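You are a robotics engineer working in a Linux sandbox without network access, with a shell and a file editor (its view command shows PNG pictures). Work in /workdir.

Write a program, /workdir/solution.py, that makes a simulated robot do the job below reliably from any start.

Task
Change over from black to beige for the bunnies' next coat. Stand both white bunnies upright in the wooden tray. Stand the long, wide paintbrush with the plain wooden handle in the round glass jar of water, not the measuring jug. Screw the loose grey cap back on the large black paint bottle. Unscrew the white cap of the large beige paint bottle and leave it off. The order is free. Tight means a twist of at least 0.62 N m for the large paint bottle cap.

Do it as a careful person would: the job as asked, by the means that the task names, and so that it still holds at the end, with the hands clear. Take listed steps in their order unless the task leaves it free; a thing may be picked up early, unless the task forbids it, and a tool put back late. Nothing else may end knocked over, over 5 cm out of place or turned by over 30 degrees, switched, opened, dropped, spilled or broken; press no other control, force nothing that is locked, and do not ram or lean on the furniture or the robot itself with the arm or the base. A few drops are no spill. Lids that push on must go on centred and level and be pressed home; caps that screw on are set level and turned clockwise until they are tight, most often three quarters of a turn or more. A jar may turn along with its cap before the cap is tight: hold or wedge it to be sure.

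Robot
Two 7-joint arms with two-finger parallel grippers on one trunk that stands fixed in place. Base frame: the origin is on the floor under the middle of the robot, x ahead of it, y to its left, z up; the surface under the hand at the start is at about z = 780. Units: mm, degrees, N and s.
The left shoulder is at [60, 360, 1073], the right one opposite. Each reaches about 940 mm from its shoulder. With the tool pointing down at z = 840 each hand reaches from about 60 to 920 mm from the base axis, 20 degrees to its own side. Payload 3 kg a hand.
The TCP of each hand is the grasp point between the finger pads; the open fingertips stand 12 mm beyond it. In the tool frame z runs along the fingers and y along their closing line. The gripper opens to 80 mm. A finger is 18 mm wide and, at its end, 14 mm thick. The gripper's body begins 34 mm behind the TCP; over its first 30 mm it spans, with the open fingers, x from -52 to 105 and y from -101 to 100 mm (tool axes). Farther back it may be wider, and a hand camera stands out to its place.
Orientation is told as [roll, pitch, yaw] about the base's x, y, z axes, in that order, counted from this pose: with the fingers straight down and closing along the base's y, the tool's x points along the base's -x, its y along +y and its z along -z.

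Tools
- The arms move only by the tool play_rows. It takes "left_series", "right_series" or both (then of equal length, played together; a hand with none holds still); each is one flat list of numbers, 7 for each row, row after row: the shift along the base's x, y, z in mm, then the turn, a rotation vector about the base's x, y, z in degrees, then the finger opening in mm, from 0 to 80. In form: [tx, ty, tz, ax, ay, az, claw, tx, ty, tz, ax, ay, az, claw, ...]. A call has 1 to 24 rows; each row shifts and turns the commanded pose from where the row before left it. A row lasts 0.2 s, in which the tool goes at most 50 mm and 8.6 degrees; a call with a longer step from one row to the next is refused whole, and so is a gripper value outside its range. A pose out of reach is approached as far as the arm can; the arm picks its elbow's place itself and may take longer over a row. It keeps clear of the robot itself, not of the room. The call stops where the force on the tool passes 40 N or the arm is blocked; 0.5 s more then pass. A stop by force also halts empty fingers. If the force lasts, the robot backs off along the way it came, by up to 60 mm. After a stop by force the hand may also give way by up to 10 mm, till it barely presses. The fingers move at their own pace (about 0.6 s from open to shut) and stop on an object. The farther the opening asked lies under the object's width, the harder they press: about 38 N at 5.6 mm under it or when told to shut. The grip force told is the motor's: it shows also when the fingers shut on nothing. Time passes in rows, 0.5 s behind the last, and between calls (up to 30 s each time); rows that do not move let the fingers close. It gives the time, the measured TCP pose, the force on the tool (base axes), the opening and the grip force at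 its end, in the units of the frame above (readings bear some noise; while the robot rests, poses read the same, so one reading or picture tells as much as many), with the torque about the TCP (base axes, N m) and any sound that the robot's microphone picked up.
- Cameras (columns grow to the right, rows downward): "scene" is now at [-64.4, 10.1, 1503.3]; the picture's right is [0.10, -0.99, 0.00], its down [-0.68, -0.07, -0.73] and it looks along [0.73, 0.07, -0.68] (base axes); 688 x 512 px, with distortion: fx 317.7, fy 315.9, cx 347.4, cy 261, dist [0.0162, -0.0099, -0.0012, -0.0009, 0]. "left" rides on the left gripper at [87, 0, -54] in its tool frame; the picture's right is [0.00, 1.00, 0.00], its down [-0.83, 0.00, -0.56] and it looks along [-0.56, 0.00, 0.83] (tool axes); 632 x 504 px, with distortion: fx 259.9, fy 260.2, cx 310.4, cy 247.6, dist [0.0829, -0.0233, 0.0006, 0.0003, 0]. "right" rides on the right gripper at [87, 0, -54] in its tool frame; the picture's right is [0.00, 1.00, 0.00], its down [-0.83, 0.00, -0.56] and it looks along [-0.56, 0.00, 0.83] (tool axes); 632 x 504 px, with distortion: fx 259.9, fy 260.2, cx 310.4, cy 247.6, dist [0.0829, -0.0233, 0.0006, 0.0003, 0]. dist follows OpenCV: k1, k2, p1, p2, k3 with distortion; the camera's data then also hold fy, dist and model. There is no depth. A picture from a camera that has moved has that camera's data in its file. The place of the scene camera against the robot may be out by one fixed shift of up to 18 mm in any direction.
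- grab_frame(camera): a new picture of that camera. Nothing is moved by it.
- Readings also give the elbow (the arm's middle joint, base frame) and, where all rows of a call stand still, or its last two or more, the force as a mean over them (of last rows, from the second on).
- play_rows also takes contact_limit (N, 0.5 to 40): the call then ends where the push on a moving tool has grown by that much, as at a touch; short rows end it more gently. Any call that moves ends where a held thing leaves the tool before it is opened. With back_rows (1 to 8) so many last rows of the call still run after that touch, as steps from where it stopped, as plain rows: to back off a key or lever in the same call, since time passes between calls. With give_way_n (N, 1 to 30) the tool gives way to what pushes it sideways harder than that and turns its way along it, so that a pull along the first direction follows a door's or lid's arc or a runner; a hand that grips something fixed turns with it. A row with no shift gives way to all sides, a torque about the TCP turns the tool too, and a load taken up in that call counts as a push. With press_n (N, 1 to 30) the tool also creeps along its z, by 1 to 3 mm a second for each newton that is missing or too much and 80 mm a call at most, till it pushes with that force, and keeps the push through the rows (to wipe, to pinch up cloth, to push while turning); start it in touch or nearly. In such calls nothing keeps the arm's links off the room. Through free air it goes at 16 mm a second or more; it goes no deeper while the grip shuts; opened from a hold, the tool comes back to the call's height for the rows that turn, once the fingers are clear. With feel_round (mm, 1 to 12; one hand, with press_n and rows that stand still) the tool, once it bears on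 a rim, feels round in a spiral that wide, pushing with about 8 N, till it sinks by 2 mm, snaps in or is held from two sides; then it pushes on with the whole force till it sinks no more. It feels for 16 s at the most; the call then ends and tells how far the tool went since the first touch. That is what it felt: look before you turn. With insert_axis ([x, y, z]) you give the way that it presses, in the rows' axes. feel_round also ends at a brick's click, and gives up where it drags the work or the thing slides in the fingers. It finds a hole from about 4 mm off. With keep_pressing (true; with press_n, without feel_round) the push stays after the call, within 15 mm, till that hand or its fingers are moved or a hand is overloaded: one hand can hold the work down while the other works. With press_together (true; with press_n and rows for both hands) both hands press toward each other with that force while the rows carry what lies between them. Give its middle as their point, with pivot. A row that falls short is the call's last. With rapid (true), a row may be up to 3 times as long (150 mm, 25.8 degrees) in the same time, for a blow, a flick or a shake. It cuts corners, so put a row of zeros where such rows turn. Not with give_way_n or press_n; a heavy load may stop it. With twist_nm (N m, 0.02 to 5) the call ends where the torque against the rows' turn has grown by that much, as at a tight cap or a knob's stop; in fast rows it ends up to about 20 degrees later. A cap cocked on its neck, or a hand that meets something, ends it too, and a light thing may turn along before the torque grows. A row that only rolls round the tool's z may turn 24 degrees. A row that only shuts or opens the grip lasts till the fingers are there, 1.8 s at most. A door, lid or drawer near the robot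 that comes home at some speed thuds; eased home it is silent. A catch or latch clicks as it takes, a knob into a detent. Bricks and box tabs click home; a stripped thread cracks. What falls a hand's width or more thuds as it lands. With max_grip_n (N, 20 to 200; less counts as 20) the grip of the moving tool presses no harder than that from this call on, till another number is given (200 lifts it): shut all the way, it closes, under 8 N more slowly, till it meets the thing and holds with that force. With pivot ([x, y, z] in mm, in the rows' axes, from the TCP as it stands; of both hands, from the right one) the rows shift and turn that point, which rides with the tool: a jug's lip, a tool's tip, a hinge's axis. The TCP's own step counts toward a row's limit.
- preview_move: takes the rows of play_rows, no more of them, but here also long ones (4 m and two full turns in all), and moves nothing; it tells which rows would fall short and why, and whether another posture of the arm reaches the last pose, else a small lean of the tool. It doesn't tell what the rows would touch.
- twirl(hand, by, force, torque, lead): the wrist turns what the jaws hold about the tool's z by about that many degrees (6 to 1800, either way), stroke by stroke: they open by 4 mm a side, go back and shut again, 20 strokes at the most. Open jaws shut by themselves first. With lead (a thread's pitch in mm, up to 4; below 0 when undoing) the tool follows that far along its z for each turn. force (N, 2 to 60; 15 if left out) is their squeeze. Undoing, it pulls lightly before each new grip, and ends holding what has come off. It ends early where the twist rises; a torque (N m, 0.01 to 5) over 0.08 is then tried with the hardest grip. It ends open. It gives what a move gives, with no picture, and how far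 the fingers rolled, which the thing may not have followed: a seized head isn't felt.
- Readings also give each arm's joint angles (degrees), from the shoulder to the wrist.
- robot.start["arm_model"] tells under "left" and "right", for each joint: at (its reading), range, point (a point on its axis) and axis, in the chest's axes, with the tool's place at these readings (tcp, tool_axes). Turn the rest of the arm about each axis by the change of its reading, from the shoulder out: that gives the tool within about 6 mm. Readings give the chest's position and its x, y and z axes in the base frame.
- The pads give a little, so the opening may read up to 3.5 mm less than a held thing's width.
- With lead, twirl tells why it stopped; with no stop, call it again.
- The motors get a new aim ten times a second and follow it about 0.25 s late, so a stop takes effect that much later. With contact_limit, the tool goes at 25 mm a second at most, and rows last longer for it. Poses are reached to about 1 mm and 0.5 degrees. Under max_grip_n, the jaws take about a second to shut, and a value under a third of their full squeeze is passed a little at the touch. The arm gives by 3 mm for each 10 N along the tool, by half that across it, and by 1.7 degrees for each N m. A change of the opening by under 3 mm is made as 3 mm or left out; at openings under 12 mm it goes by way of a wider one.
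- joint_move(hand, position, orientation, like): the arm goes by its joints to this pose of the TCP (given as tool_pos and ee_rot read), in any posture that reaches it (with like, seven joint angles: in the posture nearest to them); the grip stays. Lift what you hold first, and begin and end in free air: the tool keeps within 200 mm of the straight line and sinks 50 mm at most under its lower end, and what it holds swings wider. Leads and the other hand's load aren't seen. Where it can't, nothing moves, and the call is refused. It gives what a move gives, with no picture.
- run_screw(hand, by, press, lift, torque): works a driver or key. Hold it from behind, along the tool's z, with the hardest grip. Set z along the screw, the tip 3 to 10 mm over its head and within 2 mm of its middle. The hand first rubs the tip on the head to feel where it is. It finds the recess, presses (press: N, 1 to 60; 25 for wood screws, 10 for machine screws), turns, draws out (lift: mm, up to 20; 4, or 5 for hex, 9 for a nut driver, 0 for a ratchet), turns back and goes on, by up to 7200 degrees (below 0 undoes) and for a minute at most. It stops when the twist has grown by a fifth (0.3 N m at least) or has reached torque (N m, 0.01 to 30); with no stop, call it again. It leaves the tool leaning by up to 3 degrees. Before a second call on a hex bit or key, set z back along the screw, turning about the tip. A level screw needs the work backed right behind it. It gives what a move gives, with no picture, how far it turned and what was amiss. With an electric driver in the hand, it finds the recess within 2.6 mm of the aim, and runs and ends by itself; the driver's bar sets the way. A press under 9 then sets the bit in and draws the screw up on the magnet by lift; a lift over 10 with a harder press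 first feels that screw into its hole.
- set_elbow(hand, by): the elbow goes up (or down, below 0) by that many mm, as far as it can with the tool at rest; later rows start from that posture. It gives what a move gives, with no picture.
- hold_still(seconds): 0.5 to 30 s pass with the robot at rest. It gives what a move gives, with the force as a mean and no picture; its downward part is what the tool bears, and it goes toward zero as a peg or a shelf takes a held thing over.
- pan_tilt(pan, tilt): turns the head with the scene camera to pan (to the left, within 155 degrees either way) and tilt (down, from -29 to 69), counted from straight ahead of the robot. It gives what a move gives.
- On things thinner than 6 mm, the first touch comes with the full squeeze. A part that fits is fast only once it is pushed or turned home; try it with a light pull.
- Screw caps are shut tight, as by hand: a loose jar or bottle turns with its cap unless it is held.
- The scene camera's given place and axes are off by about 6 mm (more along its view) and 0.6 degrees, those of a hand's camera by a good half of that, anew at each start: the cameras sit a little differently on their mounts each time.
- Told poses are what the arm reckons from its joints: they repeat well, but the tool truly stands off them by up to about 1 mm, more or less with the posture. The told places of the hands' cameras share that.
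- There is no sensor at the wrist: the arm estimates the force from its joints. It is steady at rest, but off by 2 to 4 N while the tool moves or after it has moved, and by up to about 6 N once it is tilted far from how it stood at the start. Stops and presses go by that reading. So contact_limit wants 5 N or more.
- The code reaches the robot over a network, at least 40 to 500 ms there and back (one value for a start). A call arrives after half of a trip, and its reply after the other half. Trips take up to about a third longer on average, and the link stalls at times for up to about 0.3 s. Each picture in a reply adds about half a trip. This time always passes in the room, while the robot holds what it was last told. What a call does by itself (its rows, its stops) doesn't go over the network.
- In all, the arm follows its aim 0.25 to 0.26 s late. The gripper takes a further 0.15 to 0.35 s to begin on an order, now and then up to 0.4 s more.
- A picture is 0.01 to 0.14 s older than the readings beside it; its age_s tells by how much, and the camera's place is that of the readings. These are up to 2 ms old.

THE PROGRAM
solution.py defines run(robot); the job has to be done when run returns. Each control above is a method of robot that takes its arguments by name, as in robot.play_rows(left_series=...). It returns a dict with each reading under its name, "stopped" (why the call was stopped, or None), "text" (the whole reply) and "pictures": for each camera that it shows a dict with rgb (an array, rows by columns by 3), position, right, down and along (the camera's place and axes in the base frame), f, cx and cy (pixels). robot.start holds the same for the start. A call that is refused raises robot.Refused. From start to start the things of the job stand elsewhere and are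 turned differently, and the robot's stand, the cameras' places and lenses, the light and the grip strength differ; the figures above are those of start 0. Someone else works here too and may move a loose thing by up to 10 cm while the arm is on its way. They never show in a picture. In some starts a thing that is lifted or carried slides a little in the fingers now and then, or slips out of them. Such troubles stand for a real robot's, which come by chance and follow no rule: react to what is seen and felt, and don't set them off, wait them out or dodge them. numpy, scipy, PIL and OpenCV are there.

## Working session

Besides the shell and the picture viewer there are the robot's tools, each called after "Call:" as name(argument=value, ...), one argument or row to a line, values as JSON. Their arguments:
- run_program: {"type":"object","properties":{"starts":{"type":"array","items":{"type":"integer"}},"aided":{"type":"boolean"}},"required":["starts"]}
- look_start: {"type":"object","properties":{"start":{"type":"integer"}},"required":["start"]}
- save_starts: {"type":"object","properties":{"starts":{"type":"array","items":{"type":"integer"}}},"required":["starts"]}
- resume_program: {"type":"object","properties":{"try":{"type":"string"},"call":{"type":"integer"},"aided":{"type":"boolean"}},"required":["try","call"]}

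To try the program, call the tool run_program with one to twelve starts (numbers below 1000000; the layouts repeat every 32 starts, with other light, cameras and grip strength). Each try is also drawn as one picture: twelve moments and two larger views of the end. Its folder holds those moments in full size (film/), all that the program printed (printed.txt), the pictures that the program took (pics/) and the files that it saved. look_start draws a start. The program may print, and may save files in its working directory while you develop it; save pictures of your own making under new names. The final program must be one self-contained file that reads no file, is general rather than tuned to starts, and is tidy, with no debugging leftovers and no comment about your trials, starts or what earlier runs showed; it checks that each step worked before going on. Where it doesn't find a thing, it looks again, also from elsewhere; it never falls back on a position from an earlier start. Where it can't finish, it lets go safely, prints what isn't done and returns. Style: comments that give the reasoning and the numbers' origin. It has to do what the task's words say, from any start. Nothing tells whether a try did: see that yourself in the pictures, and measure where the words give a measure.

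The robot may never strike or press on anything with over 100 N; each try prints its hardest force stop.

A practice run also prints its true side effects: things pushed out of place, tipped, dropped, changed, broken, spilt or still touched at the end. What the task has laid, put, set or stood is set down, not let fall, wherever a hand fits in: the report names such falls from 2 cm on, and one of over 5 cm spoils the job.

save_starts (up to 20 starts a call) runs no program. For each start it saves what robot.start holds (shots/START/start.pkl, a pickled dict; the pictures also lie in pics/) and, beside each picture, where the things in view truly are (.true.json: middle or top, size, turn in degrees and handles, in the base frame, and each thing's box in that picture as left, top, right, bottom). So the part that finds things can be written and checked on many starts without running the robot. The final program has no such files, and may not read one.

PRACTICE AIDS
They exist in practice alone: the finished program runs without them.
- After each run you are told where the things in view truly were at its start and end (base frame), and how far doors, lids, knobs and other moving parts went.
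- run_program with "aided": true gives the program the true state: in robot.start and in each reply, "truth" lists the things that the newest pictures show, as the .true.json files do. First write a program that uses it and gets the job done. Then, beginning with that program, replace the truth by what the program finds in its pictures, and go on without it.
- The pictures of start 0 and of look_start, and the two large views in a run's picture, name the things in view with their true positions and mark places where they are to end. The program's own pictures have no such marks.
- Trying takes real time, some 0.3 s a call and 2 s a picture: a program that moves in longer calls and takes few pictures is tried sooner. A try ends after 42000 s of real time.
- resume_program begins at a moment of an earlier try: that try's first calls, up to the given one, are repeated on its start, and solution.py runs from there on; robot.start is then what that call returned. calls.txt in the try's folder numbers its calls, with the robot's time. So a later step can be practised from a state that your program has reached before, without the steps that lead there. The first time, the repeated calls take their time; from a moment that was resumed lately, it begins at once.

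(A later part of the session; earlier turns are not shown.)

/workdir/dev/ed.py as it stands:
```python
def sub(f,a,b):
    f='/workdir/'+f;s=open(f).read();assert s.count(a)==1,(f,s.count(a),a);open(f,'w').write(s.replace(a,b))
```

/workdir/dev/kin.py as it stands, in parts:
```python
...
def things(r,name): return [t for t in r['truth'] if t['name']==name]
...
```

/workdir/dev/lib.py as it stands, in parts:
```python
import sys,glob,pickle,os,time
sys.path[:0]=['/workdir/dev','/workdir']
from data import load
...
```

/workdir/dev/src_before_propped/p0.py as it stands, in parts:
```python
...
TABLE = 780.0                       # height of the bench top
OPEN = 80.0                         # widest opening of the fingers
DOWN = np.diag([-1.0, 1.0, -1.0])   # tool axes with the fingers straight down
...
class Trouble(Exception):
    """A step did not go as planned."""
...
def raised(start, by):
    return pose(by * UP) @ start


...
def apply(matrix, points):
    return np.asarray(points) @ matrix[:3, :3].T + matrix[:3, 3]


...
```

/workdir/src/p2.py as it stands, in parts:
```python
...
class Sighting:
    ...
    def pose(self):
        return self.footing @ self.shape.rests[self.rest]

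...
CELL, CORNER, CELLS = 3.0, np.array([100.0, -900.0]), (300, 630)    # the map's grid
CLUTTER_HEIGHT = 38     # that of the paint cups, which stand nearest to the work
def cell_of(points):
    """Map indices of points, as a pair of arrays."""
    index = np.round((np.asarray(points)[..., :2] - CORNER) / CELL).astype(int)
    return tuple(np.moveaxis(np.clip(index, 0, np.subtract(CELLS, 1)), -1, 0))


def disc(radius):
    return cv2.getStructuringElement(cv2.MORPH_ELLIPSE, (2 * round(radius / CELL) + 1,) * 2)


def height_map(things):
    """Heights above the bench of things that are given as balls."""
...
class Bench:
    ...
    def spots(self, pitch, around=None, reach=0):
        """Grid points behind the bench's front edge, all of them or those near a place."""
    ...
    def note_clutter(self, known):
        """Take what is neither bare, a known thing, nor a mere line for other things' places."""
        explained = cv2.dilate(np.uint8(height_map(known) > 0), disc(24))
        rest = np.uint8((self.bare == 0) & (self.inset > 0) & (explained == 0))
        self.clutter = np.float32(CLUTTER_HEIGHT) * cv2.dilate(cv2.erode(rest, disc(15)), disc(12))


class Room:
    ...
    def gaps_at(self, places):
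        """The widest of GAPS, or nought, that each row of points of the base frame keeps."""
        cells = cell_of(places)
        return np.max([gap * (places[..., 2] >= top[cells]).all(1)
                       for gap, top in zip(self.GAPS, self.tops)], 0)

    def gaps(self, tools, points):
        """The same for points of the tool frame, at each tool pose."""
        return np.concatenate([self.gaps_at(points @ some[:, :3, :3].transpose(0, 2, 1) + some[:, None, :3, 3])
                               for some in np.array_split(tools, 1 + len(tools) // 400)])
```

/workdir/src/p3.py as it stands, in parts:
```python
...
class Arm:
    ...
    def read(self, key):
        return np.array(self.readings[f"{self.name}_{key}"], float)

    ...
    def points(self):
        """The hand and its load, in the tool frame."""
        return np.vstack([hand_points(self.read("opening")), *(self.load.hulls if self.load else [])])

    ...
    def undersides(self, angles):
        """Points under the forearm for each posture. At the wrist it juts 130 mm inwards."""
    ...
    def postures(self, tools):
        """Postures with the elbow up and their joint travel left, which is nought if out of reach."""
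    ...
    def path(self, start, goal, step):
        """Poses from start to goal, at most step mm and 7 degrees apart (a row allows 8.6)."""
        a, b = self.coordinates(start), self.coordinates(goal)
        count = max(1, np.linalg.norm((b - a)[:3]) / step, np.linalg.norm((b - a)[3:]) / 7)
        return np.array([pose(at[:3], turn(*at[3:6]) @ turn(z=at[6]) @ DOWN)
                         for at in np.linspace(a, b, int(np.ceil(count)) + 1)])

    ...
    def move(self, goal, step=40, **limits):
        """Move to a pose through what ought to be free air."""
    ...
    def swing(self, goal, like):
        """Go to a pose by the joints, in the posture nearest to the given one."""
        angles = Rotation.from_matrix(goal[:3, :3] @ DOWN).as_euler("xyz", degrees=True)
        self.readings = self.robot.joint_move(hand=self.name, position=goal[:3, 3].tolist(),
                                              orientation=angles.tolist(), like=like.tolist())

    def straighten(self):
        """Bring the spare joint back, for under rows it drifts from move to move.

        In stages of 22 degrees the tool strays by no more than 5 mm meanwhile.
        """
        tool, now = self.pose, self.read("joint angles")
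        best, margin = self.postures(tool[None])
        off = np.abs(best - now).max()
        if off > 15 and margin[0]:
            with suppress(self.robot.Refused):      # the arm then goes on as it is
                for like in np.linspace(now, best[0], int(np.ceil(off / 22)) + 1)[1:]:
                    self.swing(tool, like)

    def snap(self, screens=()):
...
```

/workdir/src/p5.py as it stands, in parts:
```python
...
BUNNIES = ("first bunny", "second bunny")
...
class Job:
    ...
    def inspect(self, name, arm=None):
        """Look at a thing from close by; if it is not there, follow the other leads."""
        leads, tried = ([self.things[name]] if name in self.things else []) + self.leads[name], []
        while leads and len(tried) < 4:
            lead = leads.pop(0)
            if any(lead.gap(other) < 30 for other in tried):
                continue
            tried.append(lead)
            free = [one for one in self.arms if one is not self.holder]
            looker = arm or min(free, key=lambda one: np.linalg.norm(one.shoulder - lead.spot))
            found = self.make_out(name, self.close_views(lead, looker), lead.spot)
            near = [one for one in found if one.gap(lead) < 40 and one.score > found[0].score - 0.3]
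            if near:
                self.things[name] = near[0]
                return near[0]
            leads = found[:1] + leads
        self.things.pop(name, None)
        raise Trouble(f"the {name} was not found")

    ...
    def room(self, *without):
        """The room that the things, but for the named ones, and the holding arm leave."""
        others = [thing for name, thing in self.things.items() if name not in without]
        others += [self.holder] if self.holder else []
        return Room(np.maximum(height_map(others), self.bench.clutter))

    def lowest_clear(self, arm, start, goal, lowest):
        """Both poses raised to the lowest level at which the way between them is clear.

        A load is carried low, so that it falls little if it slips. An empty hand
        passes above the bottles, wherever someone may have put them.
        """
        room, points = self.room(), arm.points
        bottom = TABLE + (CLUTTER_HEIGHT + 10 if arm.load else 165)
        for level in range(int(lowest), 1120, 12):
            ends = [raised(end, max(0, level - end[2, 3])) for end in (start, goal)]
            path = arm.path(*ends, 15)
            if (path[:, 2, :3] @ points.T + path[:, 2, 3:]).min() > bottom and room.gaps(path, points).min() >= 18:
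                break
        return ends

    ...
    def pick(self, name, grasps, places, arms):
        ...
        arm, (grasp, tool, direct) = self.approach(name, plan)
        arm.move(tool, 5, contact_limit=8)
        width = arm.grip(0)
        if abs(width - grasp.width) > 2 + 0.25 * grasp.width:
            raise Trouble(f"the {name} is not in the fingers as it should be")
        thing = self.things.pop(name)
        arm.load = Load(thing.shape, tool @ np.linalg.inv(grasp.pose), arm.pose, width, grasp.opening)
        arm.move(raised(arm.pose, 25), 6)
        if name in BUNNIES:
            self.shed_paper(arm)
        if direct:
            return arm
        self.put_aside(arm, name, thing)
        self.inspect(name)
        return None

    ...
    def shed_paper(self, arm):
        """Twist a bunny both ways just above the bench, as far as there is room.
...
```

```bash
cd /workdir && awk '$1<=215' runs/041_start306/log.txt | grep "find\|inspect" | cut -c1-190; sed -n 340,425p src/p2.py; cat dev/clut.py
```

```text
  44.8   find tray v0+8 TRAY(350 337 780 y168 r0 c0.79 e1.30) err -0.5 0.2 TRAY(297 349 780 y168 r0 c0.47 e0.86) err -54.0 11.8
  44.8   find jar v0+8 JAR(333 -589 780 y0 r0 c0.51 e1.05) err 2.2 0.2 JAR(959 -695 780 y0 r0 c0.14 e0.50) err 627.8 -106.0
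  44.8   find brush v0+8 BRUSH(536 -354 780 y82 r0 c1.11 e0.70) err 0.5 2.5 BRUSH(528 -414 780 y261 r0 c0.97 e0.63) err -6.5 -58.2
  44.8   find wheel v0+8 WHEEL(599 396 780 y0 r0 c0.73 e1.16) err 264.2 385.0 WHEEL(904 856 780 y0 r0 c0.41 e0.38) err 568.5 845.5
  44.8   find grey cap v0+8 GREY_CAP(421 -248 780 y0 r0 c0.92 e0.86) err 1.2 1.8 GREY_CAP(419 -251 780 y0 r2 c0.39 e0.56) err -1.2 -1.2
  44.8   find black bottle v0+8 BLACK_OPEN(578 -146 780 y0 r0 c0.82 e1.36) err 1.2 2.0 BLACK_CAPPED(578 -146 780 y0 r0 c0.48 e0.82) err 1.2 2.2
  44.8   find beige bottle v0+8 BEIGE_CAPPED(335 11 780 y0 r0 c0.75 e1.01) err 0.2 0.2 BEIGE_OPEN(336 11 780 y0 r0 c0.36 e0.78) err 0.5 0.2
  44.8   find first bunny v0+8 BUNNY(631 8 780 y139 r0 c0.70 e0.61) err 1.0 0.8 BUNNY(830 895 780 y349 r2 c0.48 e0.58) err 137.1 741.7
  44.8   find second bunny v0+8 BUNNY(830 895 780 y349 r2 c0.48 e0.58) err 137.1 741.7 BUNNY(693 152 780 y5 r0 c0.53 e0.51) err -0.2 3.2
  87.1   find tray v8+3 TRAY(352 337 780 y168 r0 c0.69 e1.32) err 0.5 0.0 TRAY(392 328 780 y168 r0 c0.56 e0.82) err 41.5 -9.2
  87.1   find tray v8+3
  87.1 inspect tray TRAY(352 337 780 y168 r0 c0.69 e1.32) err 0.5 0.0
 103.0   find first bunny v11+3 BUNNY(630 6 780 y140 r0 c0.70 e0.75) err 0.2 -0.5 BUNNY(691 149 780 y6 r0 c0.51 e0.76) err -2.0 0.2
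 103.0   find first bunny v11+3
 103.0 inspect first bunny BUNNY(630 6 780 y140 r0 c0.70 e0.75) err 0.2 -0.5
 121.3   find second bunny v14+3 BUNNY(821 820 780 y121 r2 c0.40 e0.29) err 131.2 673.1 BUNNY(687 859 780 y108 r0 c0.33 e0.25) err -5.8 710.0
 121.3   find second bunny v14+3
 140.2   find second bunny v17+3 BUNNY(692 150 780 y8 r0 c0.65 e0.82) err -1.0 0.8
 140.2   find second bunny v17+3
 140.2 inspect second bunny BUNNY(692 150 780 y8 r0 c0.65 e0.82) err -1.0 0.8
 157.3   find first bunny v20+1 BUNNY(630 6 780 y140 r0 c0.63 e0.83) err -0.5 -0.8 BUNNY(508 -18 780 y89 r0 c0.28 e0.17) err -122.0 -25.2
 185.5   find tray v21+1 TRAY(352 338 780 y168 r0 c0.45 e0.84) err 1.5 0.5 TRAY(430 320 780 y168 r0 c0.41 e0.65) err 79.5 -16.8
    if shape.turned_probes:
        material, points = shape.probes[0][:2]
        middle = [(material, points.mean(0, keepdims=True) * UP, 0, 1)]
        spots = spots[colour_scores(middle, views, pose(), spots) > 0.25]
    if not len(spots):
        return []
    yaws = shape.yaws if shape.turned_probes else [0]
    scores = np.array([colour_scores(shape.probes, views, pose(axes=turn(z=yaw)), spots)
                       for yaw in yaws])
    found = []
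    for _ in range(count):
        k, i = np.unravel_index(scores.argmax(), scores.shape)
        if scores[k, i] < 0.6 * shape.least[0]:
            break
        scores[:, np.linalg.norm(spots - spots[i], axis=1) < 30] = 0
        turns = yaws[k] + (yaws[1] - yaws[0]) * np.linspace(-2, 2, 13) if len(yaws) > 1 else shape.yaws
        guess = Sighting(shape, spots[i])
        guesses = [best_near(guess, views, shape.reach, 2, turns, [rest]) for rest in shape.sought]
        guesses.sort(key=lambda s: -s.edges)
        best = max((polish(guess, views) for guess in guesses[:12]), key=lambda s: s.edges)
        scores[:, np.linalg.norm(spots - best.spot, axis=1) < 30] = 0
        if best.colour < shape.least[0] / 2:
            continue        # the outline has run off to something else
        if all(best.gap(other) > 30 or best.score > other.score for other in found):
            found = [other for other in found if best.gap(other) > 30] + [best]
    return sorted(found, key=lambda s: -s.score)


# ------------------------------------------------------------------ the bench

CELL, CORNER, CELLS = 3.0, np.array([100.0, -900.0]), (300, 630)    # the map's grid
CLUTTER_HEIGHT = 38     # that of the paint cups, which stand nearest to the work


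def cell_of(points):
    """Map indices of points, as a pair of arrays."""
    index = np.round((np.asarray(points)[..., :2] - CORNER) / CELL).astype(int)
    return tuple(np.moveaxis(np.clip(index, 0, np.subtract(CELLS, 1)), -1, 0))


def disc(radius):
    return cv2.getStructuringElement(cv2.MORPH_ELLIPSE, (2 * round(radius / CELL) + 1,) * 2)


def height_map(things):
    """Heights above the bench of things that are given as balls."""
    heights = np.zeros(CELLS, np.float32)
    balls = [ball for thing in things for ball in thing.balls]
    for x, y, z, radius in sorted(balls, key=lambda ball: ball[2] + ball[3]):
        row, column = np.round(([x, y] - CORNER) / CELL * 16).astype(int).tolist()
        cv2.circle(heights, (column, row), round(radius / CELL * 16), z + radius - TABLE, -1, shift=4)
    return heights


class Bench:
    """Where the bench top is and where it is bare, from views that look down on it."""

    def __init__(self, views):
        points = np.c_[CORNER + CELL * grid(*map(range, CELLS)), np.full(np.prod(CELLS), TABLE)]
        # One view of bare bench settles it: in the others something tall may be in the way.
        self.bare = np.max([sample(view.bare, view.pixels(points).reshape(*CELLS, 2))
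                            for view in views], 0)
        closed = cv2.morphologyEx(cv2.erode(self.bare, disc(6)), cv2.MORPH_DILATE, disc(6))
        _, labels, stats, _ = cv2.connectedComponentsWithStats(closed)
        largest = np.uint8(labels == 1 + stats[1:, cv2.CC_STAT_AREA].argmax())
        top = cv2.fillConvexPoly(0 * largest, cv2.convexHull(cv2.findNonZero(largest)), 1)
        self.inset = cv2.distanceTransform(top, cv2.DIST_L2, 5) * CELL      # from the edge
        self.front = CORNER[0] + CELL * top.any(1).argmax()
        self.clutter = np.zeros(CELLS, np.float32)

    def spots(self, pitch, around=None, reach=0):
        """Grid points behind the bench's front edge, all of them or those near a place."""
        if around is None:
            spots = CORNER + grid(*(np.arange(0, CELL * n, pitch) for n in CELLS))
        else:
            steps = np.arange(-reach, reach + 1, pitch)
            spots = around[:2] + grid(steps, steps)
        return spots[spots[:, 0] > self.front]

    def note_clutter(self, known):
        """Take what is neither bare, a known thing, nor a mere line for other things' places."""
        explained = cv2.dilate(np.uint8(height_map(known) > 0), disc(24))
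        rest = np.uint8((self.bare == 0) & (self.inset > 0) & (explained == 0))
        self.clutter = np.float32(CLUTTER_HEIGHT) * cv2.dilate(cv2.erode(rest, disc(15)), disc(12))


from lib import *
ims=[]
for run in sys.argv[1:]:
    R=Run(run);V=R[0:8];B=Bench(V);B.note_clutter([])
    pts=np.c_[CORNER+CELL*grid(*map(range,CELLS)),np.full(np.prod(CELLS),TABLE)]
    im=np.zeros((*CELLS,3),np.uint8)
    for v in(V[1],V[5],V[0],V[4],V[2],V[6]):
        px=v.pixels(pts).reshape(*CELLS,2);m=(sample(v.clear,px)>.9)&(im.sum(2)==0);im[m]=sample(v.rgb,px)[m][:,::-1]
    for m,c in((B.clutter>0,(0,0,255)),(B.bare>0,(255,0,0))): cv2.drawContours(im,cv2.findContours(np.uint8(m),cv2.RETR_LIST,1)[0],-1,c,1)
    for t in {t['name']+str(t['centre']):t for v in V for t in v.truth if 'centre' in t}.values():
        if 'banding wheel plate' in t['name']:
            print({k:t[k] for k in t if k!='box'});r,c=cell_of(t['centre']);cv2.circle(im,(int(c),int(r)),int(90/CELL),(0,255,0))
    ims.append(cv2.resize(im[::-1,::-1],None,fx=2,fy=2))
cv2.imwrite('/tmp/a.png',np.vstack(ims))
```

```bash
cd /workdir && awk '$1<=130' runs/041_start305/log.txt | grep "find.*bunny" | cut -c1-190; cd dev && python3 clut.py 041_start306 && python3 -c "
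import cv2
im=cv2.imread('/tmp/a.png');print(im.shape)"; grep -h "find .* v[0-9]*+8" ../runs/0{38,39,40,41}_*/log.txt | awk '{ $1=""; print }' | sed -E 's/ +find ([a-z ]+) v[0-9]+\+8 ([A-Z_]+)\(([-0-9]+) ([-0-9]+) [^)]*\)( err ([-0-9.]+) ([-0-9.]+))?.*/\2 \3 \4 \6 \7/' | awk '$1!="WHEEL" && ($4*$4+$5*$5>400)' | head -40
```

```text
  38.1   find first bunny v0+8 BUNNY(714 66 780 y30 r0 c0.45 e0.52) err -1.0 1.2 BUNNY(808 837 780 y292 r2 c0.57 e0.37) err 88.7 769.9
  38.1   find second bunny v0+8 BUNNY(808 837 780 y292 r2 c0.57 e0.37) err 88.7 769.9 BUNNY(774 -60 780 y314 r0 c0.42 e0.48) err -0.5 1.5
  92.5   find first bunny v11+3 BUNNY(714 65 780 y31 r0 c0.62 e0.69) err -1.0 0.2 BUNNY(774 -61 780 y312 r0 c0.48 e0.62) err 0.0 0.2
  92.5   find first bunny v11+3
 107.8   find second bunny v14+3 BUNNY(937 820 780 y121 r2 c0.48 e0.35) err 225.7 757.9 BUNNY(817 824 780 y122 r2 c0.46 e0.28) err 105.4 762.0
 107.8   find second bunny v14+3
 125.7   find second bunny v17+3 BUNNY(774 -60 780 y311 r0 c0.52 e0.66) err -0.2 0.8
 125.7   find second bunny v17+3
{'name': 'banding wheel plate', 'centre': [600.0, 395.0, 820.0], 'handles': [[525.0, 395.0, 820.0]], 'moves': 'turns', 'axis': [0.0, 0.0, 1.0], 'pivot': [600.0, 395.0, 820.0], 'now': 0.0, 'shut_open': [0.0, 360.0]}
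(600, 1260, 3)
BRUSH 616 -585 35.8 -101.2
BRUSH 824 -475 307.0 5.8
BRUSH 840 -466 323.5 15.0
BRUSH 819 -407 302.2 73.8
BRUSH 823 -472 306.0 9.0
BRUSH 779 -359 234.0 -166.2
BRUSH 516 431 -14.0 898.2
BRUSH 776 -368 246.5 99.2
BRUSH 779 -359 249.0 107.8
BRUSH 837 -306 219.0 -95.5
BUNNY 580 -880 -166.6 -1102.1
BRUSH 824 -284 205.8 -73.5
BRUSH 838 -318 219.8 -106.8
BRUSH 836 -307 218.0 -96.2
BRUSH 824 -303 205.8 -92.0
BRUSH 832 -320 214.0 -109.0
BRUSH 210 -260 -282.0 -61.2
BUNNY 840 896 383.4 601.1
GREY_CAP 850 923 473.8 994.8
BRUSH 740 -467 203.8 -161.2
GREY_CAP 414 -212 -6.0 -24.0
BUNNY 847 888 558.4 674.1
GREY_CAP 851 924 475.2 997.0
BUNNY 852 900 564.0 682.5
BRUSH 215 -318 -277.0 -118.8
GREY_CAP 415 -212 -5.0 -23.8
BUNNY 210 -524 -182.0 -495.8
BRUSH 214 -288 -77.0 133.5
BUNNY 841 896 554.7 681.4
BRUSH 721 -401 311.8 19.2
BUNNY 236 959 -51.0 745.2
BRUSH 234 -353 -57.2 68.2
BUNNY 836 952 547.4 729.4
BRUSH 882 -444 197.2 -137.8
BRUSH 940 -890 254.5 -583.5
BRUSH 883 -457 198.2 -151.2
BRUSH 883 -442 197.8 -136.0
BRUSH 898 -463 449.5 -148.2
BRUSH 885 -457 436.0 -141.8
BRUSH 528 427 79.2 741.8
```

View /tmp/a.png

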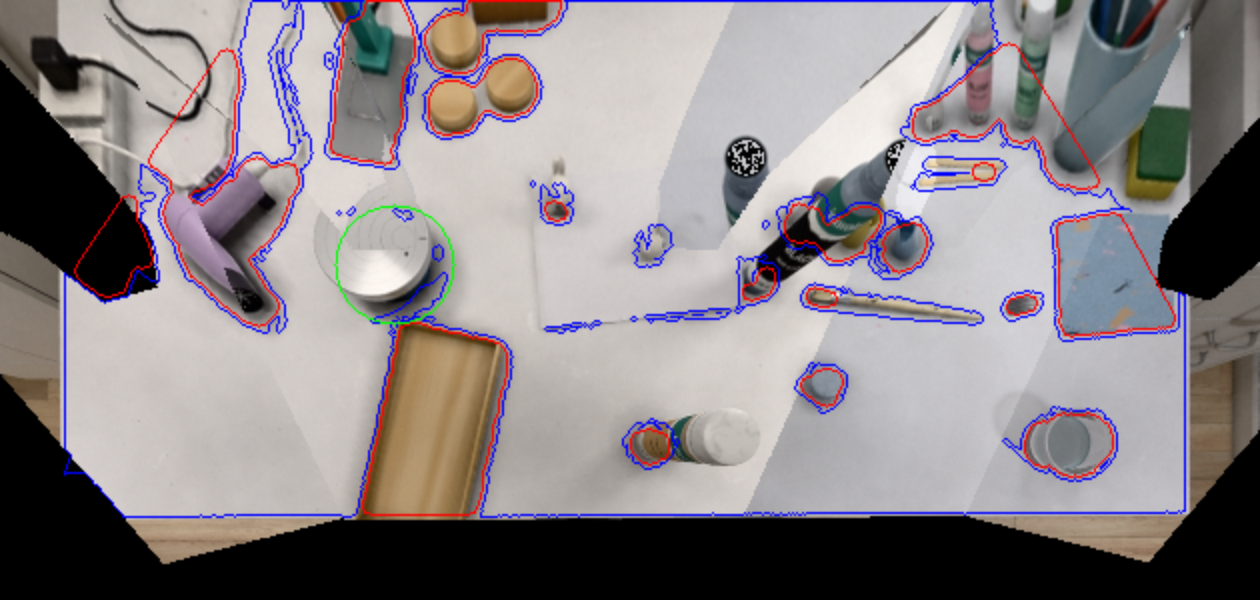

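```bash
cd /workdir && cat dev/ed.py && cat > /tmp/e.py <<'EOF'
import sys;sys.path.insert(0,'/workdir/dev')
from ed import sub
sub('src/p2.py','''        self.clutter = np.zeros(CELLS, np.float32)
''','''        self.explained, self.clutter = np.zeros(CELLS, np.uint8), np.zeros(CELLS, np.float32)
''')
sub('src/p2.py','''        """Grid points behind the bench's front edge, all of them or those near a place."""''',
'''        """Grid points on the bench that an arm may reach, all of them or those near a place."""''')
sub('src/p2.py','''        return spots[spots[:, 0] > self.front]
''','''        from_shoulder = np.linalg.norm(np.abs(spots) - [60, 360], axis=1)
        return spots[(spots[:, 0] > self.front) & (from_shoulder < 880)]
''')
sub('src/p2.py','''        explained = cv2.dilate(np.uint8(height_map(known) > 0), disc(24))
        rest = np.uint8((self.bare == 0) & (self.inset > 0) & (explained == 0))''','''        self.explained |= cv2.dilate(np.uint8(height_map(known) > 0), disc(24))
        rest = np.uint8((self.bare == 0) & (self.inset > 0) & (self.explained == 0))''')
sub('src/p5.py','''            if near:
                self.things[name] = near[0]
''','''            if near:
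                if self.bench.clutter[cell_of(near[0].balls)].any():    # the survey mistook it
                    self.bench.note_clutter(near[:1])
                self.things[name] = near[0]
''')
sub('src/p3.py','''                                              orientation=angles.tolist(), like=like.tolist())
''','''                                              orientation=angles.tolist(), like=like.tolist())
        if self.readings["stopped"]:
            raise Trouble(f"the {self.name} arm did not swing round: {self.readings['stopped']}")
''')
sub('src/p3.py','''        In stages of 22 degrees the tool strays by no more than 5 mm meanwhile.
        """
        tool, now = self.pose, self.read("joint angles")
        best, margin = self.postures(tool[None])
        off = np.abs(best - now).max()
        if off > 15 and margin[0]:
            with suppress(self.robot.Refused):      # the arm then goes on as it is
                for like in np.linspace(now, best[0], int(np.ceil(off / 22)) + 1)[1:]:
                    self.swing(tool, like)
''','''        In stages of 22 degrees the tool strays by no more than 5 mm meanwhile. On a
        longer way the arm may skip stages and let the tool sink by 50 mm, so the hand
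        first goes that much higher than it takes to pass above the bottles.
        """
        def drift():
            best, margin = self.postures(self.pose[None])
            return (best[0] - self.read("joint angles")) * (margin[0] > 0)

        start = self.pose
        lift = ABOVE_BOTTLES + 50 - apply(start, self.points)[:, 2].min()
        detour = lift > 0 and np.abs(drift()).max() > 44
        if detour:
            self.move(raised(start, lift), 25)
        tool, now, off = self.pose, self.read("joint angles"), drift()
        if np.abs(off).max() > 15:
            with suppress(self.robot.Refused):      # the arm then goes on as it is
                for share in np.linspace(0, 1, int(np.ceil(np.abs(off).max() / 22)) + 1)[1:]:
                    self.swing(tool, now + share * off)
        if detour:
            self.move(start, 25)
''')
sub('src/p0.py','''OPEN = 80.0 ''','''ABOVE_BOTTLES = TABLE + 165         # a capped bottle is 151 mm tall
OPEN = 80.0 ''')
sub('src/p5.py','''        bottom = TABLE + (CLUTTER_HEIGHT + 10 if arm.load else 165)
''','''        bottom = TABLE + CLUTTER_HEIGHT + 10 if arm.load else ABOVE_BOTTLES
''')
sub('src/p5.py','''            if (path[:, 2, :3] @ points.T + path[:, 2, 3:]).min() > bottom and room.gaps(path, points).min() >= 18:
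                break
''','''            if ((path[:, 2, :3] @ points.T + path[:, 2, 3:]).min() > bottom
                    and room.gaps(path, points).min() >= 18
                    and room.gaps_at(arm.undersides(arm.postures(path)[0])).min() >= 18):
                break
''')
sub('src/p5.py','''        if name in BUNNIES:
            self.shed_paper(arm)''','''        if name in BUNNIES and not thing.rest:
            self.shed_paper(arm)''')
EOF
python3 /tmp/e.py && ./mk.sh && grep -n "def balls" -B3 -A8 src/p2.py; grep -n "BOTTLE\|151\|class Bottle" src/p2.py | head
```

```text
def sub(f,a,b):
    f='/workdir/'+f;s=open(f).read();assert s.count(a)==1,(f,s.count(a),a);open(f,'w').write(s.replace(a,b))
1878 solution.py
288-        return self.footing @ self.shape.rests[self.rest]
289-
290-    @property
291:    def balls(self):
292-        return np.c_[apply(self.pose, self.shape.balls[:, :3]), self.shape.balls[:, 3]]
293-
294-    @property
295-    def top(self):
296-        return self.balls[:, 2:].sum(1).max()
297-
298-    @property
299-    def score(self):
```

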